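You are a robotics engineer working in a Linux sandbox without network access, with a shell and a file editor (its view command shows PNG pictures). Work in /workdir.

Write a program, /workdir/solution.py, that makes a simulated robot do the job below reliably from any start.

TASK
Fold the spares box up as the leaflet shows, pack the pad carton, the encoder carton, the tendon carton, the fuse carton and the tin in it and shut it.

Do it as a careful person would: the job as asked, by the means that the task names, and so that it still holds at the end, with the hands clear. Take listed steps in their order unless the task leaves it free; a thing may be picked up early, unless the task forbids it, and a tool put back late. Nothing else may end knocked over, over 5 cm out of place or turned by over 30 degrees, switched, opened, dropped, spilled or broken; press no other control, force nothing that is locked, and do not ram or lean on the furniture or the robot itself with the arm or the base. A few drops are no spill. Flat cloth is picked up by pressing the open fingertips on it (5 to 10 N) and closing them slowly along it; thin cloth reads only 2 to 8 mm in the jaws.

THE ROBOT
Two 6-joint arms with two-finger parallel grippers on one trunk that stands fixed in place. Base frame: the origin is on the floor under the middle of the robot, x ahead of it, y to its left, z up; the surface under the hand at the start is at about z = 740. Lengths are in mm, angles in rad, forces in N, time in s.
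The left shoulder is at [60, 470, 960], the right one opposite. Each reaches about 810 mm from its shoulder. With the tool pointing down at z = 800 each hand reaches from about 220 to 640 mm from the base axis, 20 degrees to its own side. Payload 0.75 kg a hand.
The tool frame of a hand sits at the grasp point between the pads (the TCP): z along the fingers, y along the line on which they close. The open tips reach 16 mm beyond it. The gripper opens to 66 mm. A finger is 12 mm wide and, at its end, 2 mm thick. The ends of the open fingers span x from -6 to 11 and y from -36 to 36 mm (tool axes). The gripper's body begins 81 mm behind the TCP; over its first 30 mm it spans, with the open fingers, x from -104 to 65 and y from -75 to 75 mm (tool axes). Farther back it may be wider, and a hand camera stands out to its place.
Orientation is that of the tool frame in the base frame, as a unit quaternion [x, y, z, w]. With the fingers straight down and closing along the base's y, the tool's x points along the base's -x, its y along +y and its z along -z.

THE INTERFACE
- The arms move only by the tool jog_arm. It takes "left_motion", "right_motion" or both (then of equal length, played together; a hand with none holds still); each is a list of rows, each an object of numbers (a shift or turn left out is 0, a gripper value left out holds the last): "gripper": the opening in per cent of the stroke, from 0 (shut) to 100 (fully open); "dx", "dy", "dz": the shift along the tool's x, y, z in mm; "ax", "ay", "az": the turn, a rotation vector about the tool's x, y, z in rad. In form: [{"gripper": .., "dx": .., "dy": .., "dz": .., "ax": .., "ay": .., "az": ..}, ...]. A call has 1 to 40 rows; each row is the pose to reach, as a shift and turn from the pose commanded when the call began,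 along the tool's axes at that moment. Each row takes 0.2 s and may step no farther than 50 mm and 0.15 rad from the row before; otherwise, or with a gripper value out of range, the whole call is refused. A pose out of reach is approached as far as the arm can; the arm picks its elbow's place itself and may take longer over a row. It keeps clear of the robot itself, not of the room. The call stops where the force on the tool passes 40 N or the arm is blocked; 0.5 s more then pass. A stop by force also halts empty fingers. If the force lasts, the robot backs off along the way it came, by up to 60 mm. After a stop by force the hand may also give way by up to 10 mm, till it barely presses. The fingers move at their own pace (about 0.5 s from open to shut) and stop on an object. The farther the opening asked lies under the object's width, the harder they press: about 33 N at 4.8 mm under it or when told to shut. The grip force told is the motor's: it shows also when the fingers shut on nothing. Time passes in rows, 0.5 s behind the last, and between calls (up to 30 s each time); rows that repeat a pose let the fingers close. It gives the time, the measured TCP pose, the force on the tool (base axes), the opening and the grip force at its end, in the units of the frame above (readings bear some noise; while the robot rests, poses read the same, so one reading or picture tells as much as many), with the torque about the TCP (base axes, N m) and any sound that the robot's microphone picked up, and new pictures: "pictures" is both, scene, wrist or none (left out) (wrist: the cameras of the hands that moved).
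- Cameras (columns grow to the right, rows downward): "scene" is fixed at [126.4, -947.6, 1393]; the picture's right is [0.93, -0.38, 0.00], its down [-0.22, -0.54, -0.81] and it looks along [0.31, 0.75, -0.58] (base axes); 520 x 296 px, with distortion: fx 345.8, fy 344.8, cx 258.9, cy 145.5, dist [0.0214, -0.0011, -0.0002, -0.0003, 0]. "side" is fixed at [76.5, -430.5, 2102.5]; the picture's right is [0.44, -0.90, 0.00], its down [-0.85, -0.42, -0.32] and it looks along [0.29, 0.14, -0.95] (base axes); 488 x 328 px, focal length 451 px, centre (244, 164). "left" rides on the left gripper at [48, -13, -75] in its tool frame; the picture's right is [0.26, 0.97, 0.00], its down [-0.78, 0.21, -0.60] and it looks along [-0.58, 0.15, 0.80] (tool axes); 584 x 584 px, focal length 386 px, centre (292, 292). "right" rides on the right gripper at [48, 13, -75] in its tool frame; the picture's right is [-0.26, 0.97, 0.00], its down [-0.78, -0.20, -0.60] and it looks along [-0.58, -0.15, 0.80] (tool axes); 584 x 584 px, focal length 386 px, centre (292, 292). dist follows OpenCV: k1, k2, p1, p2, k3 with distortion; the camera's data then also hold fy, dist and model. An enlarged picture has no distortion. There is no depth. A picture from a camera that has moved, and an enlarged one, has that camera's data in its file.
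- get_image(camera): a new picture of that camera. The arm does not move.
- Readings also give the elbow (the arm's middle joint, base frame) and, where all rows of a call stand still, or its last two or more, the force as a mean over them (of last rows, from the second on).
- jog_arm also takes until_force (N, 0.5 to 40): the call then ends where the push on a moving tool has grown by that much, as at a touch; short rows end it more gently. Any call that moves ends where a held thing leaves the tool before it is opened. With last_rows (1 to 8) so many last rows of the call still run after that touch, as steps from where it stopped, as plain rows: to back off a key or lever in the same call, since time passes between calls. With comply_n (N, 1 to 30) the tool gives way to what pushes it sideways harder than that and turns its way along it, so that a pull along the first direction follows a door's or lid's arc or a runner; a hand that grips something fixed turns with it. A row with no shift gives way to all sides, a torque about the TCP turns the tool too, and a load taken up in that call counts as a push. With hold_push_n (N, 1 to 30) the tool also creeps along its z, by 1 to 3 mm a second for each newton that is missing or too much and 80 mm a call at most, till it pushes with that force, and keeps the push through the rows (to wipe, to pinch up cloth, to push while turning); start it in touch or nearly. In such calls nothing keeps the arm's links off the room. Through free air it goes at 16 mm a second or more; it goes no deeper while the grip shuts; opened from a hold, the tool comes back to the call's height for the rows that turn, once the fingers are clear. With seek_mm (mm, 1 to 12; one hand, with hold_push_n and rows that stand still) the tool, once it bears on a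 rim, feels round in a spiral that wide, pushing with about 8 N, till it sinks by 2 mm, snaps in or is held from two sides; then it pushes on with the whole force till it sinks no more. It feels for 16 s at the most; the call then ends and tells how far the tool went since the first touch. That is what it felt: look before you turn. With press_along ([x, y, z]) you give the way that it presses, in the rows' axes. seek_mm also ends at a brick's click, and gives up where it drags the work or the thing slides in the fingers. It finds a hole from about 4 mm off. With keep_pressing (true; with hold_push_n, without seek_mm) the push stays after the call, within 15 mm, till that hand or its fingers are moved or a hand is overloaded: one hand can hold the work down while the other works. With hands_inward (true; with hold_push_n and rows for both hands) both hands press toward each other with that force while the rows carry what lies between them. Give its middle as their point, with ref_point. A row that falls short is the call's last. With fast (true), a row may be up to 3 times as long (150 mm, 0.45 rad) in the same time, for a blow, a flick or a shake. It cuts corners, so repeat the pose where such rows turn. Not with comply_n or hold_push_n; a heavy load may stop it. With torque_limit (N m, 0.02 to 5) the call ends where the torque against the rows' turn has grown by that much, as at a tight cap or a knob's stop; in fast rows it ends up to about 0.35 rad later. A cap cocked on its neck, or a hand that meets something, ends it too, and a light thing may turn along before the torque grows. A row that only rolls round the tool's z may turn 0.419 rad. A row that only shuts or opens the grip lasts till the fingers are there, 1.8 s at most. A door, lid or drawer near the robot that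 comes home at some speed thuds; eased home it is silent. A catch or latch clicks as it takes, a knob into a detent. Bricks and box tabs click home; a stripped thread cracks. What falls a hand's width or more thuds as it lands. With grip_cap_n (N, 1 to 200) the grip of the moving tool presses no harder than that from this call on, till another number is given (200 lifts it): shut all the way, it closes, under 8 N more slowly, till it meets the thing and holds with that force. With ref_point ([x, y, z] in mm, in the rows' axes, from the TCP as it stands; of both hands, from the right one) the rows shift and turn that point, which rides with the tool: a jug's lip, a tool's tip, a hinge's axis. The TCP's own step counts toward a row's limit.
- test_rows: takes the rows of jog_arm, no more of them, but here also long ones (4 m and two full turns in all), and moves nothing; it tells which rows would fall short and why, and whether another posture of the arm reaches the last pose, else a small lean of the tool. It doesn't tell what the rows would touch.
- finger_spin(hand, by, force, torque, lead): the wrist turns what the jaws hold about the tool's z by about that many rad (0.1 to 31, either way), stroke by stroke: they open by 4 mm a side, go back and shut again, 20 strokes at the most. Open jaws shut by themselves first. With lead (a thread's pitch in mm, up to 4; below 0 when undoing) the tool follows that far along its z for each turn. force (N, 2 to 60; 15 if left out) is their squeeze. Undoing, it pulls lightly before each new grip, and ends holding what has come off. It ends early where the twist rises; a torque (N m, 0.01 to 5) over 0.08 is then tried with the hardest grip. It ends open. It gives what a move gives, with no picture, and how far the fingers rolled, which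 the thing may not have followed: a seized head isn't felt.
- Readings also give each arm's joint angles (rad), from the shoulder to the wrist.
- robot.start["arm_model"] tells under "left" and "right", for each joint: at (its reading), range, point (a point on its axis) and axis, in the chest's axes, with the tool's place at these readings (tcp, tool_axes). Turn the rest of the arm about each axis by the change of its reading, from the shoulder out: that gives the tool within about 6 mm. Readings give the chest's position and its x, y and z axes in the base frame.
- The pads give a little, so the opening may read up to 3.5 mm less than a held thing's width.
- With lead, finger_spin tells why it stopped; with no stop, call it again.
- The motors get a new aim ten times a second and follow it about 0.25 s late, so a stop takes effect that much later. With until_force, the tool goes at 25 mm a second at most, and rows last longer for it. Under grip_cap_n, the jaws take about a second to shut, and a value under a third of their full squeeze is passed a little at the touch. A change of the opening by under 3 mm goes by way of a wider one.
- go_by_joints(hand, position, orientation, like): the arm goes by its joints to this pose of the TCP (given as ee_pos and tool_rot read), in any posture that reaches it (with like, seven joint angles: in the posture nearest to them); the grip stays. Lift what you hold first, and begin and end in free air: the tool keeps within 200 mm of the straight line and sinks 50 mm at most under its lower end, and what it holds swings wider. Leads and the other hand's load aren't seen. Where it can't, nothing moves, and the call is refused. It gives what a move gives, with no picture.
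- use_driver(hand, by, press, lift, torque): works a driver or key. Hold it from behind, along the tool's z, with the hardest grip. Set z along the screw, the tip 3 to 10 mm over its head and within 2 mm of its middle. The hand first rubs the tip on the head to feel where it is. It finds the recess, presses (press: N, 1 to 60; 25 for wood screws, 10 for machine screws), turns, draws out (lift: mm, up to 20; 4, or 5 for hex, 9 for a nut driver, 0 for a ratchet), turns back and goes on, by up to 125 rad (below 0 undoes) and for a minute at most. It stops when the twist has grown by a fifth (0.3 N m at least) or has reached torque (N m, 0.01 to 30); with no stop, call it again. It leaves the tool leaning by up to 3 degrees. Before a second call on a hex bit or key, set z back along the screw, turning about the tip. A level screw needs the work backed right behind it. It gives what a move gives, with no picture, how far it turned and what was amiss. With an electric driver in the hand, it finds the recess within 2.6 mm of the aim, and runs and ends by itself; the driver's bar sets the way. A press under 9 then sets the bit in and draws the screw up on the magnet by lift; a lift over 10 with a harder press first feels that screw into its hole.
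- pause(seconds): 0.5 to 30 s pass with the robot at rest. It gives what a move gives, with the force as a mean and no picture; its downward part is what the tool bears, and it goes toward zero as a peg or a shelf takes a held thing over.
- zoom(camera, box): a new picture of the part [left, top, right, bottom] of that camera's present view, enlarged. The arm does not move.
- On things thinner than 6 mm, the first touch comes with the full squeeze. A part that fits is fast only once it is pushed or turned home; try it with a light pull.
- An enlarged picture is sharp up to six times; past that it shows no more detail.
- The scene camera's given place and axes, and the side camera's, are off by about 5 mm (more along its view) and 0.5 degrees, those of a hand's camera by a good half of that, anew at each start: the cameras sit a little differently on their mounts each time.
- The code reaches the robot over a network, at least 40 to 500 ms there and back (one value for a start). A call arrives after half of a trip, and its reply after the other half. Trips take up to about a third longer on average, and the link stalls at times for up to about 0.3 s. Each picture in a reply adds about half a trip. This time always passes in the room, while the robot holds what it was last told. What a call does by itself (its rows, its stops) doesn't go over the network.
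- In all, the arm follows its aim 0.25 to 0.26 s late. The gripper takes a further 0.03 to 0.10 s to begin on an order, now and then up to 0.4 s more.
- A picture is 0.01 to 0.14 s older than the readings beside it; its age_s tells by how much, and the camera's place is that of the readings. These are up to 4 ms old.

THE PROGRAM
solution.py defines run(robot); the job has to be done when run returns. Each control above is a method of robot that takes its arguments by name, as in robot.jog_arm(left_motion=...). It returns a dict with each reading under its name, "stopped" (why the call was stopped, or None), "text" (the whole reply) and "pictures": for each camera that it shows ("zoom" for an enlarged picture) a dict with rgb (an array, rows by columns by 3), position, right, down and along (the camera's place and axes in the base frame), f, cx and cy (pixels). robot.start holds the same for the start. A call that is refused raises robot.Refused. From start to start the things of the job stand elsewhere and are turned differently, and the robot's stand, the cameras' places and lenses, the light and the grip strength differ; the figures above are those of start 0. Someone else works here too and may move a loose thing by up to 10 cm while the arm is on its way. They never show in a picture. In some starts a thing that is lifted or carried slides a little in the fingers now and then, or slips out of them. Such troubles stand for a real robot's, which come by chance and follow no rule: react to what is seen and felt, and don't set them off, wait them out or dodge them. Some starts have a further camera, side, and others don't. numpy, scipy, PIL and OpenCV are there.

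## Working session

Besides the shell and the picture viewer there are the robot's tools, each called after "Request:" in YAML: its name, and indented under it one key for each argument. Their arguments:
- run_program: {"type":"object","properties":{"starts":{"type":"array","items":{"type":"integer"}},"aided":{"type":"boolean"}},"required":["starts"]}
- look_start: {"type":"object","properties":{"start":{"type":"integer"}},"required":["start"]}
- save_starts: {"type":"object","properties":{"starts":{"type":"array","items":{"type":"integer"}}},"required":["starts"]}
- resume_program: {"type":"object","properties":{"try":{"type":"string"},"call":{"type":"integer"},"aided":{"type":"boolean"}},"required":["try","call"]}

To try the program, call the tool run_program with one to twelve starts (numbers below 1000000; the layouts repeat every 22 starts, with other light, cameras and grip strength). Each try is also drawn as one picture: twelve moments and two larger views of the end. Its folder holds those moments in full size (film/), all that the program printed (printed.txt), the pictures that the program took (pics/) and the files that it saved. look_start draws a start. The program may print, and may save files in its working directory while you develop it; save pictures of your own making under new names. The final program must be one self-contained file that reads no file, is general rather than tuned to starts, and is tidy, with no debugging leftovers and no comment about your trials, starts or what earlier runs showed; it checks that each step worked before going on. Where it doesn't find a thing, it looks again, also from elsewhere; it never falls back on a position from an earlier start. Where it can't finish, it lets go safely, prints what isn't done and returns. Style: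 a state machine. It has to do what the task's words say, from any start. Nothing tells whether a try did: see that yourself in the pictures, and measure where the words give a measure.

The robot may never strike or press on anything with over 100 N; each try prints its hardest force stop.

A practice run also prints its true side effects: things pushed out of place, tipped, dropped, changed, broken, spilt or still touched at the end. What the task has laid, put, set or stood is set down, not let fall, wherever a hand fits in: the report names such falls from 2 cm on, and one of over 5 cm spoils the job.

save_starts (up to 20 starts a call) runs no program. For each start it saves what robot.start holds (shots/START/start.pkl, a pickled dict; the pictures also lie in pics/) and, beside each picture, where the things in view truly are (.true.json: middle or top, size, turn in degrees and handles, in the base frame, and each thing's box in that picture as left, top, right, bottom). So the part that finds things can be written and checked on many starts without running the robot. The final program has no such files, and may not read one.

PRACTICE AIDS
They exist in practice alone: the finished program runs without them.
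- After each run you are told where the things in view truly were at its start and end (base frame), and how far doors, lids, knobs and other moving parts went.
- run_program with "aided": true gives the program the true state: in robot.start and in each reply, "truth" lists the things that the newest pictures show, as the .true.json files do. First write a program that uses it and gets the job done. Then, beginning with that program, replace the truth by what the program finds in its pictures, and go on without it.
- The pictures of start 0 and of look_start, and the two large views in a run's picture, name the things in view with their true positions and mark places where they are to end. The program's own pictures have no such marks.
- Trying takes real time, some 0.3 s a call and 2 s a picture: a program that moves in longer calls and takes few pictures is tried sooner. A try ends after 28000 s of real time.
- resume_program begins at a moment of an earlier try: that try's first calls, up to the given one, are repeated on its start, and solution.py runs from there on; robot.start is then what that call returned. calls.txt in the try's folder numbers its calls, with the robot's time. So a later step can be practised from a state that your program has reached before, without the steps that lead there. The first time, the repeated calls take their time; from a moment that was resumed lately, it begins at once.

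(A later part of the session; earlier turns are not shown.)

View /workdir/runs/098_start165/film.png

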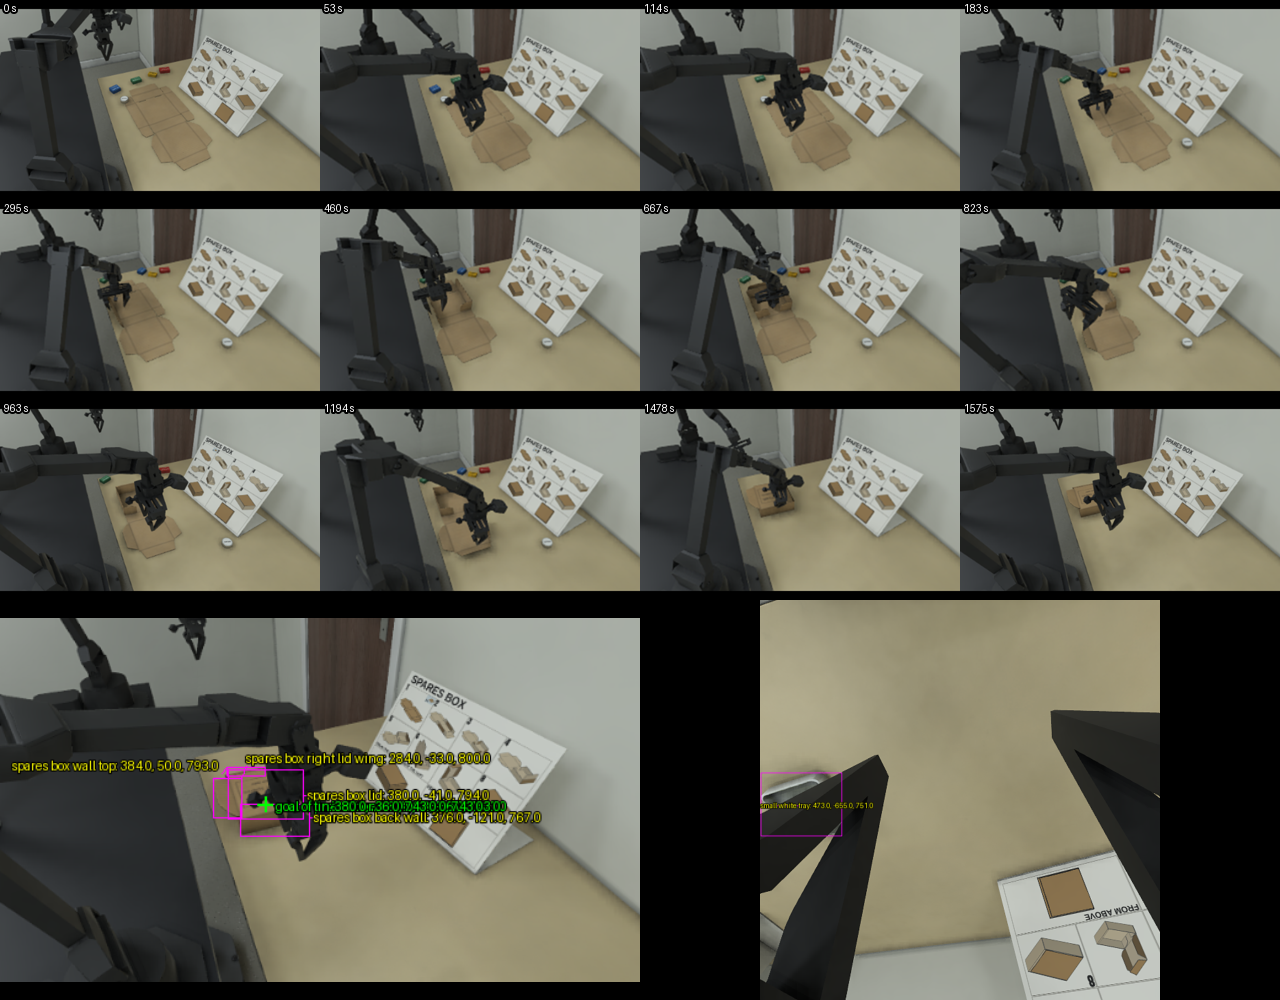

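```bash
cd /workdir && cat src/g_moves.py
```

```text
# ---------------------------------------------------------------- working the card

ROLLS = (0.0, np.pi)
HINGE = vec(-85.5, 52.3)        # (y, z) of the lid's crease when the back wall stands


class Stance:
    """How a hand stands across a crease of the blank: where along it, and which way round.

    Places are (y, z) in the crease's frame: outward from the crease, and up from the table.
    """

    def __init__(self, tracker, crease, arm, station, roll):
        self.tracker, self.crease, self.arm, self.station, self.roll = tracker, crease, arm, station, roll

    @property
    def frame(self):
        return self.tracker.box @ crease_frame(self.crease, self.station)

    def point(self, y, z):
        return carry(self.frame, (0, y, z))

    def way(self, y, z):
        return self.frame[:3, :3] @ (0, y, z)

    def pose(self, y, z, lean=0.0, offset=0.0):
        """The hand leaning inward by `lean`, its middle `offset` outward of (y, z) along the jaws' line."""
        hand = hand_pose((0, y, z), vec(0, sind(lean), -cosd(lean)), Y)
        return self.frame @ shifted(hand, hand[:3, 1] * offset) @ turn(Z, self.roll)

    def holding(self, reach, **angles):
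        """The hand shut on the panel, its tips `reach` from the crease, when the creases are at these angles."""
        _, point, way, _ = PANELS[self.crease]
        hand = hand_pose(point + way * reach + np.abs(HINGES[self.crease]) * self.station, -way, -Z)
        return folded(angles, self.tracker.box)[self.crease] @ hand @ turn(Z, self.roll)


def on_panel(name, reach, below=0.0, **angles):
    """(y, z) in the box frame of a point on the outer face of a panel on the box's middle line."""
    _, point, way, _ = PANELS[name]
    return carry(folded(angles)[name], point + way * reach - Z * (CARD / 2 + below))[1:]


def direction(degrees):
    return vec(cosd(degrees), sind(degrees))


def slope(way):
    return np.degrees(np.arctan2(way[1], way[0]))


class Folding(Rig):
    """The moves that fold the blank. Each tells the tracker what it should have brought about."""

    def __init__(self, robot):
        super().__init__(robot)
        self.clicked = False            # whether the front wall's tabs were heard to go home

    def easiest(self, plans):
        """Of (choice, arm, poses, extra cost), the choice whose poses come most easily and with most room."""
        obstacles = {arm: self.obstacles(arm, planning=True) for arm in (self.left, self.right)}
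        best, least = None, np.inf
        for choice, arm, poses, cost in plans:
            cost += arm.strain(poses)
            if cost < least:
                cost += cramp(min(gap(hand, BODY, obstacles[arm]) for hand in poses))
                best, least = (choice, cost) if cost < least else (best, least)
        if best is None:
            raise OutOfReach("no hand can reach the work")
        return best

    def stances(self, crease, arms=None):
        """The ways to stand across a crease, each with the cost of being off its middle."""
        middle, offs = {"side": (0, (18, 36, 52, 66)), "wing": (-235, (10, 20))}.get(crease[0], (0, ()))
        for arm in arms or (self.right, self.left):
            for off, roll in itertools.product([0] + [off * sign for off in offs for sign in (1, -1)], ROLLS):
                yield Stance(self.tracker, crease, arm, middle + off, roll), (off / 25) ** 2

    def stance(self, crease, plan, arms=None):
        """The stance in which the poses plan(stance) come most easily."""
        stance = self.easiest((each, each.arm, plan(each), cost) for each, cost in self.stances(crease, arms))
        self.make_way(stance.arm)
        return stance

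    def expect(self, crease, top, spread=6.0):
        """A crease that is held at an angle for some seconds springs back to a good half of it."""
        self.tracker.expect(crease, max(self.angle(crease), 0.57 * top), spread)

    # ---- holding the blank down

    def leaning(self, point, toward, lean, roll):
        """A hand at a point of the box frame, its body leaning `toward`, its jaws' line across that."""
        along = -Z * cosd(lean) - toward * sind(lean)
        return self.tracker.box @ hand_pose(vec(*point), along, np.cross(along, toward)) @ turn(Z, roll)

    def hold(self, arm, y, lean, force):
        """Pins the blank to the table with shut fingers, on its middle line."""
        def at(lift, roll):
            return self.leaning((0, y, CARD + 5 * sind(lean) + lift), Y * np.sign(y), lean, roll)

        roll = self.easiest((roll, arm, [at(85, roll), at(0, roll)], 0) for roll in ROLLS)
        self.make_way(arm)
        self.fly(arm, at(85, roll), 0)
        self.move(arm, [at(10, roll)], speed=90)
        self.settle(arm, 2.5)
        arm.busy = True
        self.follow(arm, [(at(lift, roll), 0, -Z * force * share)
                          for lift, share in ((6, 0), (3, 0), (1, 0), (0, 0.3), (0, 0.7), (0, 1))])

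    def unhold(self, arm):
        if arm.busy:
            here = arm.pose
            self.follow(arm, [(shifted(here, Z * lift), arm.opening, -Z * force)
                              for lift, force in ((0, 3), (1, 0), (4, 0))])
            self.lift(arm, 80)
            arm.busy = False

    # ---- raising a panel

    def tip_up(self, creases, arms=None):
        """Pinches a nearly flat panel between a finger on its parent and one on the table, and tilts the hand.

        Of several panels that are alike, it takes the handiest.
        """
        width, angle = breadth(creases[0]), max(self.angle(creases[0]), 0)
        first, cap, pull = (-2.6, 11, 6) if angle < 4 else (0, 9, 3)
        inset = min(20, 62 - width * cosd(angle) - 0.087 * width * sind(angle))
        span = min(STROKE, inset + width * cosd(angle) + 0.087 * width * sind(angle) + 4)
        stance, top = self.easiest(
            ((s, top), s.arm, [s.pose(20, 78), s.pose(22, 2, first), s.pose(-inset, 4, top, 28)], cost + (44 - top) / 2)
            for crease in creases for s, cost in self.stances(crease, arms) for top in range(44, 19, -3))
        arm, crease = stance.arm, stance.crease
        self.make_way(arm)

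        def pinned(tilt, opening, lift=0.0, push=0.0, pull=0.0, told=None):
            hand = stance.pose(-inset, CARD + lift + 2 * max(0, sind(tilt)), tilt, opening / 2)
            return hand, opening if told is None else told, stance.way(-pull, -push), stance.point(-inset, CARD)

        self.approach(arm, lambda: pinned(0, span, 75)[0], span)
        self.tracker.expect(crease, angle + 18, 12)
        self.move(arm, [pinned(first, span, 10)[0]])
        self.settle(arm)
        self.follow(arm, [pinned(first, span, lift, push)
                          for lift, push in ((6, 0), (3, 0), (1.5, 0), (0.5, 3), (0.5, 6))])
        force = np.clip(6 + 29 - arm.force, 8, 14)
        self.follow(arm, [pinned(first, span - less, 0.5, force, told=span - 13) for less in (2, 4, 4, 4)],
                    grip_cap_n=cap)
        force = np.clip(force + 31 - arm.force, 8, 14)
        inset = arm.width / 2 - (np.linalg.inv(stance.frame) @ arm.pose)[1, 3]
        edges = (inset, 0) + width * direction(np.arange(150.0)).T
        height = max(0, width * sind(angle) - 2)
        spans = np.sqrt(np.maximum((edges ** 2).sum(axis=1) - height ** 2, 1))
        tilts = np.r_[first + np.cumsum([0.5, 0.5, 0.7, 1, 1.5, 2]), np.arange(first + 9, top, 3), [top] * 12]
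        openings = np.interp(np.r_[0, tilts], slope(edges.T) - slope((spans, height)), spans)
        openings = openings[1:] - openings[0] + arm.width
        told = min(openings[-1], np.sqrt(width ** 2 - height ** 2)) - 6
        steps = [pinned(tilt, opening, 0, force, np.interp(tilt, (12, 35), (pull, 2.5)), told)
                 for tilt, opening in zip(tilts, openings)]
        self.follow(arm, steps[:9])
        self.follow(arm, steps[9:], grip_cap_n=7)
        held, wide = arm.width, min(STROKE, arm.width + (8 if angle < 20 else 25))
        easing = [pinned(top, held, lift, force / part, told=held + 4) for lift, part in ((0, 3), (1, 6))]
        self.follow(arm, easing + [pinned(top, held + 4, 3), pinned(top, wide, 8), pinned(0.8 * top, wide, 20)])
        self.move(arm, [pinned(top / 2, STROKE, 55)[0], pinned(0, STROKE, 75)[0]], STROKE, grip_cap_n=200)
        self.tracker.loosen(5)
        return arm

    def clamp(self, stance):
        """Shuts the jaws on a partly raised panel, which stands up in them; gives the tips' reach from the crease."""
        arm, width = stance.arm, breadth(stance.crease)

        def beside(angle, z):
            return stance.pose(max(width * cosd(angle), 0) + 9, z, 0, -STROKE / 2)

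        self.approach(arm, lambda: beside(self.angle(stance.crease), 80), STROKE)
        start = min(self.angle(stance.crease), 85)
        depth = min(width * sind(start) - 2, 30 if start < 85 else 22)
        self.tracker.expect(stance.crease, max(start, 45), 20)
        self.move(arm, [beside(start, width * sind(start) - depth + 12)])
        self.settle(arm, 2.5)
        self.move(arm, [beside(start, width * sind(start) - depth + 2)], speed=30)
        steps, steep = [], [angle for angle in (55, 62, 70, 80) if angle > start]
        for angle in np.r_[start, start, np.arange(start + 2, 50, 4), steep, 90, 90, 90]:
            opening = max((depth * cosd(angle) + CARD) / sind(angle) - 0.087 * depth * (angle < 80), CARD)
            hand = stance.pose(width * cosd(angle) + CARD / 2, width * sind(angle) - depth + CARD, 0, -opening / 2)
            steps.append((hand, opening if angle < 80 else 0))
        self.follow(arm, steps, grip_cap_n=200)
        self.check_card(arm)
        return width - depth

    def check_card(self, arm):
        if arm.width > 6:               # the jaws stop early on card that lies aslant in them
            self.grip(arm, arm.width + 1)
            self.grip(arm, 0)
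        if not 0.7 < arm.width < 10:
            raise Trouble(f"the {arm.name} hand has not got the card")

    def let_go(self, arm, opening=55):
        self.grip(arm, opening)
        self.lift(arm, 62)
        self.tracker.loosen(8)

    def stand(self, crease, most):
        """Takes a partly raised panel in the jaws and folds it over, to `most` degrees if the arm can."""
        def arc(stance, angles, reach=breadth(crease) - 16):
            return [stance.pose(reach * cosd(a), CARD / 2 + reach * sind(a), a - 90) for a in angles]

        stance, top = self.easiest(
            ((s, top), s.arm, [s.pose(25, 80), s.pose(25, 4)] + arc(s, (90, top)), cost + (most - top) / 4)
            for s, cost in self.stances(crease) for top in range(most, 99, -10))
        self.make_way(stance.arm)
        reach = self.clamp(stance)
        self.move(stance.arm, arc(stance, np.linspace(90, top, 8), reach), spin=0.35, free=False)
        self.call("pause", seconds=3)
        self.move(stance.arm, arc(stance, np.linspace(top, 85, 8), reach), spin=0.5, free=False)
        self.let_go(stance.arm)
        self.tracker.expect(crease, 0.57 * top, 6)
        return stance.arm

    def overfold(self, crease, top):
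        """Pins the parent with one finger and pushes the raised panel far over with the other."""
        width, start, reach, force = breadth(crease), self.angle(crease), 23, 6
        inset = min(width - 5, 60 - width * cosd(start))

        def tilt_for(angle):
            return slope((inset, -2) + reach * direction(angle) + CARD / 2 * direction(angle - 90))

        def opening_for(angle, tilt):
            along, jaws, up = direction(angle), direction(tilt), direction(tilt + 90)
            root = (inset, -CARD / 2 - 2 * sind(tilt)) + CARD / 2 * direction(angle - 90)
            edge = root + width * along
            touch = root + along * (np.clip(-(root @ up) / (along @ up), 0, width) if along @ up > 0.05 else width)
            return max(edge @ jaws - 0.087 * max(0, edge @ up), touch @ jaws)

        def pinned(tilt, opening, lift=0.0, push=force, bear=0.0):
            hand = stance.pose(-inset, CARD + lift + 2 * sind(tilt), tilt, opening / 2)
            between = stance.point(opening * cosd(tilt) * bear / (force + bear) - inset, CARD)
            return hand, opening, -Z * (push + bear), between

        first = max([0] + [tilt for tilt in np.arange(0, tilt_for(100)) if opening_for(start, tilt) < 60])
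        angles = np.linspace(start, top, 14)
        tilts = [first + (tilt_for(angle) - first) * min(1, i / 9) for i, angle in enumerate(angles)]
        stance = self.stance(crease, lambda s: [s.pose(-inset, 82, first, 33)]
                             + [s.pose(-inset, 3, tilt, 20) for tilt in tilts[::3]])
        arm = stance.arm
        self.approach(arm, lambda: pinned(first, STROKE, 80)[0], STROKE)
        self.expect(crease, top)
        self.move(arm, [pinned(first, STROKE, 55)[0], pinned(first, STROKE, 10)[0]], speed=70)
        self.settle(arm, 2.5)
        landing = [pinned(first, STROKE, lift, force * share)
                   for lift, share in ((6, 0), (3, 0), (1, 0), (0, 0.5), (0, 1))]
        there = [pinned(tilt, opening_for(a, tilt), bear=max(0, -5 * cosd(a))) for a, tilt in zip(angles, tilts)]
        back = [pinned(tilt, opening_for(a, tilt) + 1, 0, np.interp(a, (start, top), (0, force)))
                for a, tilt in zip(angles[::-2], tilts[::-2])]
        self.follow(arm, landing + [pinned(first, 62.5)] + there + there[-1:] * 15)
        self.follow(arm, back + landing[2::-1])
        self.move(arm, [pinned(first, STROKE, 80)[0]])
        self.tracker.loosen(10)
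        return arm

    def slide(self, place):
        """Draws the blank toward a place, by one of its raised sides."""
        def drawn(hand, share):
            return blend(hand, on_table(place) @ np.linalg.inv(self.tracker.box) @ hand, share)

        stance, share = self.easiest(
            ((s, share), s.arm, [s.pose(20, 80)] + [drawn(s.pose(0, 22), k * share) for k in (0, 0.5, 1)],
             cost + 12 * (1 - share))
            for side in SIDES if self.angle(side) > 40 for s, cost in self.stances(side) for share in (1, 0.6, 0.3))
        arm, angle = stance.arm, self.angle(stance.crease)
        self.make_way(arm)
        self.clamp(stance)
        hand = arm.aimed
        box = drawn(hand, share) @ np.linalg.inv(hand) @ self.tracker.box
        self.tracker.loosen(apart(box, self.tracker.box)[0] / 2)
        self.move(arm, [drawn(hand, share)], speed=70, spin=0.25, free=False)
        self.settle(arm, 3)
        self.tracker.reset(Tracker.PLACE, (*box[:2, 3], np.arctan2(box[1, 0], box[0, 0])), (8, 8, 0.05))
        self.let_go(arm)
        self.tracker.expect(stance.crease, max(angle, 50), 4)
        return arm

    # ---- the ears and the front wall

    def fold_ear(self, arm, ear):
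        """Takes an ear from above and turns it far in, round its upright crease."""
        _, side, end = ear
        top, start = 150, max(self.angle(ear), 0)

        def at(angle, z, out, pitch, roll):
            hand = hand_pose(((81.4 + out) * side, 127.2 * end, z), vec(0, end * sind(pitch), -cosd(pitch)), X)
< truncated lines 292-332 >
...5)
        self.move(arm, [under(start, wide, out, 14)], wide)
        self.settle(arm, 2.5)
        self.move(arm, [under(start, wide, out, 3), under(start, wide, 2, 2)], speed=30)
        openings = np.linspace(wide, opening_for(start), 4)[1:]
        self.follow(arm, [(under(start, opening, 0, -0.5), opening) for opening in openings]
                    + [(under(start, openings[-1], 0, -0.5), 0)] * 2, grip_cap_n=10)
        angles = np.r_[np.linspace(start, 90 - lean, 10)[1:], [90 - lean] * 3]
        self.follow(arm, [(under(angle, opening_for(angle)), 0) for angle in angles], grip_cap_n=200)
        self.check_card(arm)
        self.tracker.expect("front", 40, 12)
        self.move(arm, [stance.holding(width - deep, inner=a) for a in (72, 80)], spin=0.4, free=False)
        self.move(arm, [stance.holding(width - deep, front=86 * k, inner=80 - 75 * k)
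                        for k in (0.05, 0.1, 0.2, 0.3, 0.45, 0.6, 0.8, 1)], speed=30, spin=0.3, free=False)
        self.call("pause", seconds=2)
        self.grip(arm, 40)
        self.move(arm, [shifted(arm.aimed, stance.way(35, 35))])
        self.tracker.loosen(4)

    def roll_front(self):
        """Rolls the inner wall over and down between the left jaws; the right hand presses its tabs home."""
        arm, most = self.left, 46

        def straddle(stance, front, curl):
            rim = np.interp(front + curl, [225, 270], [8, 75])
            reach = np.interp(curl, [50, 100], [32, 37])
            inner = on_panel("inner", reach, front=front, rim=rim, inner=curl - rim) - (86.6, 0)
            outer = vec(CARD / 2 + 23 * cosd(front) / sind(max(front, 10)), 24)
            lean = np.clip(-slope(outer - inner), 0, most)
            across = outer - inner
            opening = min(STROKE, across @ direction(-lean) if lean < most else -across[1] / sind(most))
            return stance.pose(*inner, -lean, opening / 2), opening

        def squeeze(stance, z, opening, pitch, lean=0.0):
            aside = turn(stance.way(1, 0), np.radians(pitch), stance.point(0, z))
            return aside @ stance.pose(CARD / 2, z, -lean, -opening / 2)

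        def releasing(share):
            hand = squeeze(stance, 14 + 8 * share, 16 + 50 * share, pitch * (1 - share), 8 * share)
            return shifted(hand, stance.way(2 + 28 * share, 0)), 16 + 50 * share

        def now():
            return self.angle("front"), self.angle("rim") + self.angle("inner")

        def outside(stance, distance):
            hand = straddle(stance, now()[0] - 14, now()[1] - 10)[0]
            return shifted(hand, (Z - hand[:3, 2]) * distance)

        stances = [Stance(self.tracker, "front", arm, station, 0) for station in (20, 12, 4)]
        stance, pitch = self.easiest(
            ((s, pitch), arm, [outside(s, 28), straddle(s, 86, 130)[0], squeeze(s, 9, 10, pitch)],
             (20 - s.station) / 4 + (20 - pitch) / 2) for s in stances for pitch in (20, 16, 12))
        self.approach(arm, lambda: outside(stance, 28), STROKE)
        front, curl = now()
        self.move(arm, [outside(stance, 0)], speed=70)
        for crease, angle, spread in (("front", 60, 20), ("rim", 25, 20), ("inner", 65, 25)):
            self.tracker.expect(crease, angle, spread)
        curl = np.clip(curl, 42, 100)
        self.follow(arm, [straddle(stance, angle, curl) for angle in np.linspace(front - 8, 80, 9)])
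        over = [straddle(stance, np.interp(c, [40, 70, 115, 130], [80, 83, 84, 87]), c)
                for c in np.r_[np.arange(curl + 4, 110, 6), np.arange(110, 131, 4)]]
        force = self.steer(arm, over, 7, stance.way(-0.8, -1.2), 0.3)
        arm.busy = True
        self.unhold(self.right)
        self.rest(self.right)
        self.steer(arm, [straddle(stance, 89, c) for c in np.linspace(134, 150, 4)], 6, force * (0.3, 0.3, 1), 0.3)
        self.follow(arm, [(squeeze(stance, z, opening, pitch * share), opening, -Z * 2) for z, opening, share in (
            (20, 29, 0.15), (17, 26, 0.3), (14, 24, 0.5), (12, 22, 0.7), (11, 18, 0.85), (10, 14, 1))])
        self.follow(arm, [(squeeze(stance, 9, 10, pitch), 7, -Z)] * 5, grip_cap_n=20)
        self.press_rim()
        self.follow(arm, [releasing(share) for share in (0, 0.2, 0.4, 0.6, 0.8, 1, 1)], grip_cap_n=200)
        self.move(arm, [shifted(arm.aimed, stance.way(*way)) for way in ((3, 25), (10, 90))], speed=80)
        arm.busy = False
        self.expect_front()

    def expect_front(self):
        """A rolled front wall stays up if its tabs hold, and springs half open if they don't."""
        self.tracker.loosen(8, 2)
        guesses = ((82, 14), (TRAY["rim"], 2), (TRAY["inner"], 2)) if self.clicked else ((52, 6), (36, 4), (73, 6))
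        for crease, guess in zip(("front", "rim", "inner"), guesses):
            self.tracker.expect(crease, *guess)

    def press_rim(self):
        """Presses on the front wall's top while the left jaws hold it lightly, until both tabs click."""
        arm, clicks = self.right, self.clicks

        def at(y, z, x, lean, roll):
            return self.leaning((x - max(z - 72, 0) / 2, y, z), -X, lean, roll)

        way = self.easiest(
            (way, arm, [at(81, z, *way) for z in (107, 54, 30)], (25 - way[1]) / 8 + abs(way[0] + 55) / 20)
            for way in itertools.product((-66, -55, -45, -35), (25, 21, 17, 13), (-np.pi / 2, np.pi / 2)))
        self.fly(arm, at(81, 107, *way), 0)
        for y, opening in ((83, 8.8), (80, 8.3), (85, 9.4), (81, 7.8)):
            self.grip(self.left, 13)
            self.grip(self.left, opening)
            self.move(arm, [at(y, 68, *way)], speed=60)
            self.settle(arm)
            self.follow(arm, [(at(y, z, *way), 0) for z in (62, 59, 57)])
            for force in (6, 11, 15, 18):
                if self.clicks < clicks + 2 and arm.pose[2, 3] > TABLE + 49 and (force < 12 or arm.force < 33):
                    self.follow(arm, [(at(y, 54, *way), 0, -Z * force)] * 4)
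            self.clicked = self.clicks >= clicks + 2
            if self.clicked:
                self.grip(self.left, 15)            # squeezed, the wall would draw its tabs out again
            self.follow(arm, [(at(y, z, *way), 0) for z in (56, 60, 66)])
            if self.clicked:
                break
        self.move(arm, [at(81, 110, *way)])
        self.rest(arm)

    # ---- the lid

    def elevation(self):
        """The angle at which the lid's far crease stands over the table, seen from the back wall's foot."""
        y, z = on_panel("lid", breadth("lid"), -CARD / 2, back=self.angle("back"), lid=self.angle("lid"))
        return slope((-86.7 - y, z - CARD / 2))

    def raise_back(self):
        """Creases the back wall by swinging the lid up on its flap; it sags again when let go."""
        left, right = self.left, self.right
        wall = self.stance("front", lambda s: [s.pose(-3.4, 90), s.pose(-3.4, 33)], [left])
        self.approach(left, lambda: wall.pose(-3.4, 90), 36)
        self.move(left, [wall.pose(-3.4, 35)])
        self.grip(left, 0)
        left.busy = True
        low, bend = self.elevation(), np.clip(self.angle("flap") + 5, 60, 75)
        up = [(back, bend - 0.3 * back) for back in np.linspace(low, 70, 8)]
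        flap = self.stance("flap", lambda s: [s.holding(22, back=b, flap=f) for b, f in up[::3] + up[-1:]], [right])

        def before(distance):
            return flap.holding(22 + distance, back=low, flap=bend)

        self.approach(right, lambda: before(55), 30)
        self.tracker.expect("back", 22, 10)
        self.move(right, [before(0)], speed=70)
        self.grip(right, 0)
        self.check_card(right)
        self.move(right, [flap.holding(22, back=b, flap=f) for b, f in up], speed=70, free=False)
        self.call("pause", seconds=2)
        down = ((55, 52), (40, 58), (26, 60))
        self.move(right, [flap.holding(22, back=b, flap=f) for b, f in down], speed=70, free=False)
        self.grip(right, 50)
        self.move(right, [flap.holding(75, back=26, flap=60)])
        self.let_go(left, 36)
        left.busy = False
        self.tracker.expect("lid", 2, 3)
        self.tracker.expect("flap", 60, 4)

    @staticmethod
    def upper_finger(stance, point, lean, opening=STROKE):
        """The hand behind the box, its upper finger at a point (y, z) of the box frame."""
        return stance.pose(-86.7 - point[0], point[1], -lean, opening / 2), opening

    def on_lid(self, stance, lid, back=90, reach=55, off=0.0):
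        """The hand with one finger on the lid and the other behind the back wall."""
        lean = np.interp(back + lid - 90, [30, 57, 85], [50, 41, 14])
        return self.upper_finger(stance, on_panel("lid", reach, off, back=back, lid=lid), lean)[0]

    def lift_lid(self):
        """Brings the lid up and well over with the right hand, while the left keeps the box from sliding away."""
        left, right = self.left, self.right
        wall = self.stance("front", lambda s: [s.pose(25, 80, -40), s.pose(4, 40, -40)], [left])
        self.approach(left, lambda: wall.pose(25, 80, -40), 0)
        self.move(left, [wall.pose(15, 42, -40), wall.pose(4, 40, -40)], speed=50)
        left.busy = True

        def under(stance, back, below=0.0):
            lean = np.interp(back, [15, 40], [42, 50])
            end = on_panel("lid", breadth("lid"), back=back)
            point = end + 20 * direction(lean - 90) - (11 + below) * direction(lean)
            return self.upper_finger(stance, point, lean, np.interp(back, [35, 70], [0, STROKE]))

        start, back, lid = self.elevation(), self.angle("back"), self.angle("lid")
        shovel = np.linspace(start, 86, 24) if start < 55 else []
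        stance = self.stance("back", lambda s: [under(s, angle)[0] for angle in shovel[::8]]
                             + [self.on_lid(s, angle) for angle in (0, 57, 85)], [right])
        if len(shovel):
            self.approach(right, lambda: shifted(under(stance, self.elevation(), 12)[0], stance.way(35, 50)), 0)
            self.move(right, [under(stance, self.elevation(), 12)[0]])
            path = [self.on_lid(stance, 0, 88, 120, 4), self.on_lid(stance, 0, 90, 53, 2)]
            lid = 0
        else:
            self.approach(right, lambda: self.on_lid(stance, lid, back, 75, 30), STROKE)
            path = [self.on_lid(stance, lid, back, 55, 6), self.on_lid(stance, lid - 10, 88)]
        self.tracker.expect("back", 50, 25)
        self.tracker.expect("lid", 30, 20)
        right.busy = True
        if len(shovel):
            self.follow(right, [under(stance, angle) for angle in shovel])
        self.move(right, path, speed=60, free=False)
        self.move(right, [self.on_lid(stance, a) for a in np.linspace(min(lid, 50), 57, 8)], speed=30, free=False)
        self.move(left, [wall.pose(45, 60, -40), wall.pose(55, 150, -40)])
        left.busy = False
        self.tracker.expect("back", 90, 1.5)
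        self.tracker.expect("lid", 54, 5)
        self.tracker.expect("flap", min(self.angle("flap"), 66), 4)
        self.tracker.loosen(6)

    def tuck_flap(self, extra):
        """Pushes the flap in with the left fingers, shut, while the right hand brings the lid down.

        The flap is pushed `extra` degrees farther than it needs to be.
        """
        left, right, lean, reach, top = self.left, self.right, -42, 24, 100 + extra

        def touching(stance, lid, flap, off=0.0):
            y, z = on_panel("flap", reach, off + 1.5, back=90, lid=lid, flap=flap)
            return stance.pose(y - 86.6, z, lean)

        def pushing(lid, flap, force):
            point = on_panel("flap", reach, back=90, lid=lid, flap=flap)
            return touching(stance, lid, flap), 0, stance.way(*unit(HINGE - point)) * force * (1 + extra / 16) / 2

        def now():
            return self.angle("back") + self.angle("lid") - 90, self.angle("flap")

        hinge = min((each for each, _ in self.stances("back", [right])),
                    key=lambda s: apart(self.on_lid(s, 57), right.pose)[1])
        stance = self.stance("front", lambda s: [touching(s, 54, 60, 35), touching(s, 62, top), touching(s, 80, top)],
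                             [left])
        if now()[0] > 66:
            self.move(right, [self.on_lid(hinge, angle) for angle in (75, 66, 57)], speed=30, spin=0.3, free=False)
            for crease, angle, spread in (("back", 88, 2), ("lid", 59, 5), ("flap", 60, 6)):
                self.tracker.expect(crease, angle, spread)
            self.inspect(left)
        self.approach(left, lambda: touching(stance, *now(), 35), 0)
        lid, flap = now()
        self.move(left, [touching(stance, lid, flap, 10)], speed=60)
        self.settle(left)
        self.tracker.expect("back", 70, 20)
        self.tracker.expect("lid", 65, 25)
        self.move(left, [touching(stance, lid, flap), touching(stance, lid + 5, flap + 3)], speed=25, free=False)
        self.follow(left, [pushing(lid + 6, angle, np.interp(angle, [flap, 110], [0.5, 3.5]))
                           for angle in np.linspace(flap + 6, top, 14)])
        force = -Z * 2
        for angle in np.arange(78, lid + 7, -2.9)[::-1]:
            self.follow(left, [pushing(angle - less, top, np.interp(angle, [62, 76], [3.5, 2.5])) for less in (1.4, 0)])
            force = self.steer(right, [(self.on_lid(hinge, angle), STROKE)] * 2, 8, force)
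        self.steer(right, [(self.on_lid(hinge, angle), STROKE) for angle in (80, 81, 82, 82)], 8, force)
        self.move(left, [shifted(left.pose, stance.way(25, 14))], speed=25, free=False)
        self.move(left, [stance.pose(35, 130, lean)])
        self.tracker.loosen(5)
        for crease, angle, spread in (("back", 89, 2), ("lid", 83, 4), ("flap", 95, 22)):
            self.tracker.expect(crease, angle, spread)

    def flap_inside(self):
        """Whether the flap, as the lid stands, points behind the front wall's outer face."""
        angles = {crease: self.angle(crease) for crease in ("back", "lid", "flap")}
        root, tip = (on_panel("flap", reach, **angles) for reach in (0, breadth("flap")))
        return np.interp(53, (tip[1], root[1]), (tip[0], root[0])) < 87

    def press_lid(self):
        """Presses the lid's front down, and takes both hands off."""
        left, right = self.left, self.right
        stance = self.stance("front", lambda s: [s.pose(-37, 115, -10), s.pose(-37, 53, -10)], [left])
        self.fly(left, stance.pose(-37, 115, -10), 0)
        self.move(left, [stance.pose(-37, 58, -10)], speed=40, free=False)
        self.follow(left, [(stance.pose(-37, 53.5, -10), 0, -Z * force) for force in (0, 1) + (2.5,) * 16])
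        left.busy = True
        if right.busy:
            self.move(right, [shifted(right.pose, stance.way(-0.6 * d, d)) for d in (8, 40, 95)])
            right.busy = False
        self.unhold(left)
        for crease, angle, spread in (("back", 89.5, 3), ("lid", 92, 6), ("flap", 89, 3)):
            self.tracker.expect(crease, angle, spread)
```

```bash
cd /workdir && cat src/f_rig.py src/c_box.py; head -c 1500 runs/098_start165/calls.txt; ls runs/098_start165/pics | head -20; ls runs/098_start165/pics | tail -5
```

```text
# ---------------------------------------------------------------- hands and eyes together

DETOURS = sorted(itertools.product((0, 0.25, 0.5), (0, 0.05, 0.1, 0.2, 0.35)), key=lambda d: d[0] + d[1])
WANTED = np.r_[[1, 1, 0.005], [0.025] * 14, [0.001] * 12, [0.5, 0.5, 0.5, 0.001, 0.001, 0.001] * 3]
MISMATCH = 1500.0               # mm² of a picture that may disagree with the box's model


def cramp(room, wanted=15):
    """The cost of having less room than wanted."""
    return (max(wanted - room, 0) / 5) ** 2


class Rig(Hands):
    """The hands with their cameras, and what these have told of the table and the things on it."""

    def __init__(self, robot):
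        super().__init__(robot)
        self.tracker, self.table, self.items = Tracker(), Table(), make_items()
        self.random = np.random.default_rng(0)
        self.misfits = 0                # pictures that the model has not fitted, in the present step
        self.table_tones = {name: np.zeros((0, 3)) for name in ("left", "right", "scene")}
        self.cameras = {arm.name: View(robot.start["pictures"][arm.name], arm) for arm in (self.left, self.right)}

    def angle(self, crease):
        return self.tracker.angles[crease]

    # ---- travel

    def obstacles(self, arm, but=None, planning=False):
        """Points of all that stands up from the table, and of the other hand unless that can make way."""
        other = self.other(arm)
        points = [self.tracker.placed(*SURFACE), self.table.leaflet(), self.table.clutter]
        points += [item.points() for item in self.items if item.place is not None and item is not but]
        if other.busy or not planning:
            points.append(carry(other.pose, block_points(hand_blocks(other.width), 4)))
        points = np.vstack(points)
        return points[points[:, 2] > TABLE + 7]

    def fly(self, arm, there, opening=None, margin=18.0):
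        """Sweeps by the joints to a pose, on the least detour that keeps clear of everything."""
        opening = arm.opening if opening is None else opening
        start, end = arm.goal, arm.solve(there)
        blocks, obstacles = hand_blocks(max(opening, arm.width), arm.load), self.obstacles(arm)
        routes = []
        for swing, rise in DETOURS:
            detour = vec(-swing, -rise, 0, 0, 0, 0)
            corners = [start, start + detour, end + detour, end] if detour.any() else [start, end]
            path = [q for a, b in zip(corners, corners[1:]) for q in arm.sweep(a, b)]
            hands = [arm.fk(start)] + [arm.fk(a + (b - a) * k) for a, b in zip([start] + path, path) for k in (0.5, 1)]
            room = np.array([clearance(hand, blocks, obstacles) for hand in hands])
            way = np.cumsum([0] + [np.dot(apart(a, b), (1, 60)) for a, b in zip(hands, hands[1:])])
            wanted = np.minimum(margin, np.minimum(room[0] + 0.15 * way, room[-1] + 0.15 * (way[-1] - way)) - 2)
            if np.all(np.array(path) - arm.zero > arm.limits[:, 0]):
                routes.append(((room - wanted).min(), path))
                if routes[-1][0] >= 0:
                    break
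        spare, path = max(routes, key=lambda route: route[0])
        if spare < 3 - margin:
            raise Trouble(f"the {arm.name} hand has no free way")
        self.play(arm, [(q, opening, np.zeros(6)) for q in path])

    def rest(self, arm, **options):
        """Takes a hand to where it waits, high up on its own side."""
        there = hand_pose((330, 400 * np.sign(arm.shoulder[1]), 960), -Z, Y)
        if apart(there, arm.aimed)[0] > 20:
            self.fly(arm, there, **options)

    def make_way(self, arm):
        if not self.other(arm).busy:
            self.rest(self.other(arm))

    # ---- looking

    def view(self, arm=None, picture=None):
        """A new picture from a hand's camera or the scene's; the first ones teach the table's colour."""
        camera = arm.name if arm else "scene"
        view = View(picture or self.call("get_image", camera=camera)["pictures"][camera], arm)
        self.tracker.aim(view)
        if len(self.table_tones[camera]) < 3000:
            samples = view.tones_at(Table.GRID, cv2.erode(self.table.bare * np.uint8(1), kernel(5)) > 0) if arm else []
            if len(samples) < 100:
                samples = view.tones_at(level_grid((435, -100), (185, 300), 6))
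            self.table_tones[camera] = np.vstack([self.table_tones[camera], samples])
        if not len(self.table_tones[camera]):
            raise Trouble(f"the {camera} camera shows no table")
        view.balance(self.table_tones[camera])
        return view

    def fit(self, views, search=True):
        """Corrects the tracker by the views; gives the area in which a hand's view then disagrees with it."""
        self.tracker.fit(views, search)
        for arm in (self.left, self.right):
            zero = self.tracker.x[Tracker.ZERO[arm.name]].copy()
            arm.goal, arm.zero = arm.goal + zero - arm.zero, zero
        return max([0] + [self.tracker.mismatch(view) for view in views if view.arm])

    def look(self, arm):
        """Corrects the tracker by a picture from where the hand is."""
        view, before = self.view(arm), copy.deepcopy(self.tracker.__dict__)
        if self.fit([view]) > MISMATCH * max(1, self.misfits):
            self.tracker.__dict__ = before
            self.misfits += 1
            raise Trouble("the box does not look as it should")
        return view

    def viewpoints(self, arm, targets, count, distances=(180, 320)):
        """Joint vectors, well clear of everything, from which the hand's camera looks at some of the targets."""
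        blocks, obstacles, found = hand_blocks(STROKE), self.obstacles(arm), []
        for _ in range(6000):
            along = unit(vec(*self.random.uniform(-0.9, 0.9, 2), -1))
            hand = hand_pose((0, 0, 0), along, rot(Z * self.random.uniform(-np.pi, np.pi)) @ Y)
            camera = hand @ self.cameras[arm.name].mount
            sight = camera[:3, :3] @ unit(vec(0, -0.25, 1))
            hand[:3, 3] = self.random.choice(targets) - sight * self.random.uniform(*distances) - camera[:3, 3]
            q = arm.ik(hand, margin=0.2) if sight[2] < -0.55 and hand[0, 3] > 240 else None
            if q is not None and abs(q[3]) < 1.2 and abs(q[5]) < 2.5 and clearance(hand, blocks, obstacles) > 45:
                found.append(q)
                if len(found) == count:
                    break
        return sorted(found, key=lambda q: len(arm.sweep(arm.goal, q)))

    def vantage(self, arm, candidates, toll):
        """Goes to that candidate from which a picture tells most, less a toll for each row of the way."""
        model, known, costs = copy.copy(self.cameras[arm.name]), np.linalg.inv(self.tracker.cov), []
        for q in candidates:
            model.motors = q - arm.zero
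            left = np.linalg.inv(known + self.tracker.promise(model))[:len(WANTED), :len(WANTED)]
            costs.append(np.linalg.slogdet(np.eye(len(WANTED)) + left / np.outer(WANTED, WANTED))[1]
                         + toll * len(arm.sweep(arm.goal, q)))
        if not costs:
            raise Trouble(f"the {arm.name} hand finds no place to look from")
        q = candidates.pop(np.argmin(costs))
        if q is not arm.goal:
            self.fly(arm, arm.fk(q), margin=25)

    def doubtful(self):
        """Points of the panels whose creases are least known."""
        doubt = self.tracker.spread[Tracker.ANGLES]
        flat, _, panels = EDGES
        chosen = CARRIES[doubt > 0.5 * doubt.max()].any(axis=0)[panels]
        return self.tracker.placed(flat[chosen], panels[chosen])

    def inspect(self, arm):
        """Looks at the box from such places that its place and its creases become known."""
        self.make_way(arm)
        for _ in range(3):
            self.vantage(arm, [arm.goal] + self.viewpoints(arm, self.doubtful(), 90)[:24], 0.2)
            self.look(arm)
            if self.known():
                break

    def known(self):
        return np.all(self.tracker.spread[Tracker.BOX] < 2.2 * WANTED[Tracker.BOX])

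    def approach(self, arm, hover, opening):
        """Goes to hover(), a pose that depends on where the box is, and looks from there."""
        for _ in range(3):
            there = hover()
            self.fly(arm, there, opening)
            self.tracker.loosen(3)
            self.look(arm)
            if apart(there, hover())[0] < 8:
                return
        raise Trouble("the box keeps moving")

    def calibrate(self):
        """Finds the flat blank, and by it the joints' zeros and the cameras' mounts; gives the views."""
        views = [self.view(picture=self.robot.start["pictures"]["scene"])] if self.left.told is None else []
        for arm in (self.right, self.left):
            self.rest(arm, margin=60)
        views.append(self.view())
        tracker = self.tracker
        tracker.__init__()
        tracker.reset(tracker.PLACE, (400, -150, 0), (110, 130, 1.2))
        tracker.search(views)
        tracker.reset(tracker.PLACE, tracker.place, (10, 10, 0.05))
        self.fit(views, search=False)
        self.table.__init__()
        for view in views:
            self.table.note(view, tracker.box)
        for arm in (self.right, self.left):
            candidates = self.viewpoints(arm, tracker.placed(*SURFACE), 60, (200, 330))
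            for _ in range(6):
                self.vantage(arm, candidates, 0.05)
                views.append(self.view(arm))
                self.fit(views[-1:], search=False)
            self.rest(arm)
        self.table.__init__()
        for view in views:
            tracker.aim(view)
            self.table.note(view, tracker.box)
        if sum(tracker.mismatch(view) > MISMATCH for view in views if view.arm) > 1:
            raise Trouble("the pictures of the blank disagree")
        tracker.fix_rig()
        return views

    def survey(self):
        """Finds the box anew, wherever it has got to, from the scene's camera and both hands'."""
        tracker = self.tracker
        for doubt in (1, 2, 3):
            before = copy.deepcopy(tracker.__dict__)
            tracker.loosen(25 * doubt, 6 * doubt)
            views = [self.view()]
            tracker.search(views)
            for arm in (self.right, self.left):
                self.make_way(arm)
                self.vantage(arm, self.viewpoints(arm, tracker.placed(*SURFACE), 30, (300, 400)), 0.05)
                views.append(self.view(arm))
            if self.fit(views) < MISMATCH or doubt == 3:
                break
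            tracker.__dict__ = before
        if not self.known():
            self.inspect(self.left if self.doubtful()[:, 1].mean() > 0 else self.right)
# ---------------------------------------------------------------- the box's shape

CARD = 2.5                      # thickness


def both_halves(half):
    return half + [(-x, y) for x, y in half[::-1]]


def make_panels():
    """name: (parent, a point of the crease, the way out from it, outline), as the blank lies flat."""
    panels = {
        "floor": (None, (0, 0), Y, both_halves([(81.4, 86.6), (81.4, -86.7)])),
        "front": ("floor", (0, 86.6), Y, both_halves([(83, 137.6), (83, 86.6)])),
        "rim": ("front", (0, 137.6), Y, both_halves([(78.8, 144.4), (78.8, 137.6)])),
        "inner": ("rim", (0, 144.4), Y, both_halves([(27, 193.5), (28.5, 196.6), (61.5, 196.6), (63, 193.5),
                                                     (76, 193.5), (78.8, 144.4)])),
        "back": ("floor", (0, -86.7), -Y, both_halves([(81.5, -86.7), (81.5, -137.5)])),
        "lid": ("back", (0, -137.5), -Y, both_halves([(77.5, -137.5), (77.5, -301.3)])),
        "flap": ("lid", (0, -301.3), -Y, both_halves([(72.3, -301.3), (60.5, -344.3)])),
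    }
    side = [(81.4, 84.1), (132.5, 84.1), (132.5, -84.1), (81.4, -84.1)]
    ear = [(84.8, 142.4), (120.8, 142.4), (130.8, 122.7), (130.8, 83.2), (84.8, 83.2)]
    wing = [(77.5, -144.3), (86, -146.3), (94, -151.5), (103, -161), (111.5, -174.5), (120.2, -191.7),
            (120.2, -278), (77.5, -294.3)]
    for s in (1, -1):
        panels["side", s] = ("floor", (81.4 * s, 0), X * s, [(x * s, y) for x, y in side])
        for e in (1, -1):
            panels["ear", s, e] = (("side", s), (0, 83.2 * e), Y * e, [(x * s, y * e) for x, y in ear])
        panels["wing", s] = ("lid", (76.4 * s, 0), X * s, [(x * s, y) for x, y in wing])
    return {name: (parent, vec(*point, CARD / 2), way, np.array([(x, y, CARD / 2) for x, y in outline]))
            for name, (parent, point, way, outline) in panels.items()}


PANELS = make_panels()
CREASES = list(PANELS)[1:]
SIDES = [("side", -1), ("side", 1)]
WINGS = [("wing", -1), ("wing", 1)]
EARS = [("ear", 1, -1), ("ear", -1, -1), ("ear", 1, 1), ("ear", -1, 1)]
TRAY = {"front": 89.5, "rim": 78, "inner": 102, ("side", -1): 88.8, ("side", 1): 88.8,
        ("ear", -1, 1): 89.6, ("ear", 1, 1): 89.6}      # the creases' angles when the tabs are home
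OPEN = {**TRAY, **dict.fromkeys(EARS + WINGS, 88), "back": 20, "lid": 0, "flap": 58}       # and when it is packed


def edge_samples(step=4.0):
    """Points along all the panels' outlines, the outward direction at each, and its panel's number."""
    points, outward, panels = [], [], []
    for number, (_, _, _, outline) in enumerate(PANELS.values()):
        for a, b in zip(outline, np.roll(outline, -1, axis=0)):
            length = np.linalg.norm(b - a)
            normal = np.cross(b - a, Z) / length
            for s in np.linspace(2.5, length - 2.5, max(2, int(length / step))) if length >= 8 else ():
                points.append(a + (b - a) * s / length)
                outward.append(normal * np.sign(normal @ (a - outline.mean(axis=0))))
                panels.append(number)
    return np.array(points), np.array(outward), np.array(panels)


def surface_samples(step=18):
    """Points spread over all the panels, and each one's panel's number."""
    points, panels = list(EDGES[0][::2]), list(EDGES[2][::2])
    for number, (_, _, _, outline) in enumerate(PANELS.values()):
        low, high = outline.min(axis=0) + step, outline.max(axis=0) - step / 2
        for x, y in itertools.product(np.arange(low[0], high[0], step), np.arange(low[1], high[1], step)):
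            points.append((x, y, CARD / 2))
            panels.append(number)
    return np.array(points), np.array(panels)


def lineage(name):
    """The creases between a panel and the floor."""
    return [] if name == "floor" else [name] + lineage(PANELS[name][0])


EDGES = edge_samples()
SURFACE = surface_samples()
CARRIES = np.array([[crease in lineage(name) for name in PANELS] for crease in CREASES])
HINGES = {name: np.cross(PANELS[name][2], Z) for name in CREASES}


def folded(angles, floor=np.eye(4)):
    """Where each panel is carried when the creases are at these angles (degrees; flat if left out)."""
    frames = {"floor": floor}
    for name in CREASES:
        parent, point = PANELS[name][:2]
        frames[name] = frames[parent] @ turn(HINGES[name], np.radians(angles.get(name, 0.0)), point)
    return frames


def breadth(name):
    """How far a panel reaches from its crease, tabs aside."""
    _, point, way, outline = PANELS[name]
    return ((outline - point) @ way).max() - 3.1 * (name == "inner")


def crease_frame(name, station=0.0):
    """A frame on the table under a crease of the flat blank, with y pointing out from it."""
    _, point, way, _ = PANELS[name]
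    return pose(point * (1, 1, 0) + np.abs(HINGES[name]) * station, np.column_stack([HINGES[name], way, Z]))
1 1.0 s go_by_joints
2 3.5 s jog_arm
3 4.4 s go_by_joints
4 6.5 s jog_arm
5 6.7 s get_image
6 11.4 s jog_arm
7 11.6 s get_image
8 17.7 s jog_arm
9 17.9 s get_image
10 23.5 s jog_arm
11 23.7 s get_image
12 27.6 s jog_arm
13 27.8 s get_image
14 31.0 s jog_arm
15 31.2 s get_image
16 37.0 s jog_arm
17 37.2 s get_image
18 41.1 s jog_arm
19 44.4 s jog_arm
20 44.6 s get_image
21 48.9 s jog_arm
22 49.1 s get_image
23 53.4 s jog_arm
24 53.6 s get_image
25 57.2 s jog_arm
26 57.4 s get_image
27 67.0 s jog_arm
28 69.9 s jog_arm
29 70.2 s get_image
30 73.6 s jog_arm
31 73.8 s get_image
32 82.2 s jog_arm
33 88.4 s jog_arm
34 88.6 s get_image
35 90.1 s jog_arm
36 91.0 s jog_arm
37 92.0 s jog_arm
38 92.2 s get_image
39 93.9 s jog_arm
40 95.2 s jog_arm
41 96.4 s jog_arm
42 98.1 s jog_arm
43 99.1 s jog_arm
44 100.0 s jog_arm
45 101.1 s jog_arm
46 102.2 s jog_arm
47 103.6 s jog_arm
48 104.9 s jog_arm
49 108.4 s jog_arm
50 108.7 s get_image
51 110.2 s jog_arm
52 110.4 s get_image
53 114.1 s jog_arm
54 114.3 s get_image
55 120.4 s jog_arm
56 120.7 s get_image
57 126.4 s jog_arm
58 129.3 s jog_arm
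59 129.6 s get_image
60 130.5 s get_image
61 134.9 s jog_arm
62 135.1 s get_image
63 136.5 s jog_arm
64 137.5 s jog_arm
65 137.7 s get_image
66 139.4 s jog_arm
67 140.7 s jog_arm
68 141.8 s jog_arm
69 143.2 s jog_arm
70 144.1 s jog_arm
71 145.1 s jog_arm
72 146.2 s jog_arm
73 147.4 s jog_arm
74 149.5 s jog_arm
75 150.8 s jog_arm
76 154.6 s jog_arm
77 158.0 s jog_arm
78 158.2 s get_image
79 159.5 s jog_ar000_left.json
000_left.png
000_right.json
000_right.png
000_scene.json
000_scene.png
000_side.json
000_side.png
006_scene.json
006_scene.png
008_right.json
008_right.png
011_right.json
011_right.png
014_right.json
014_right.png
016_right.json
016_right.png
019_right.json
019_right.png
838_left.png
839_left.json
839_left.png
840_left.json
840_left.png
```

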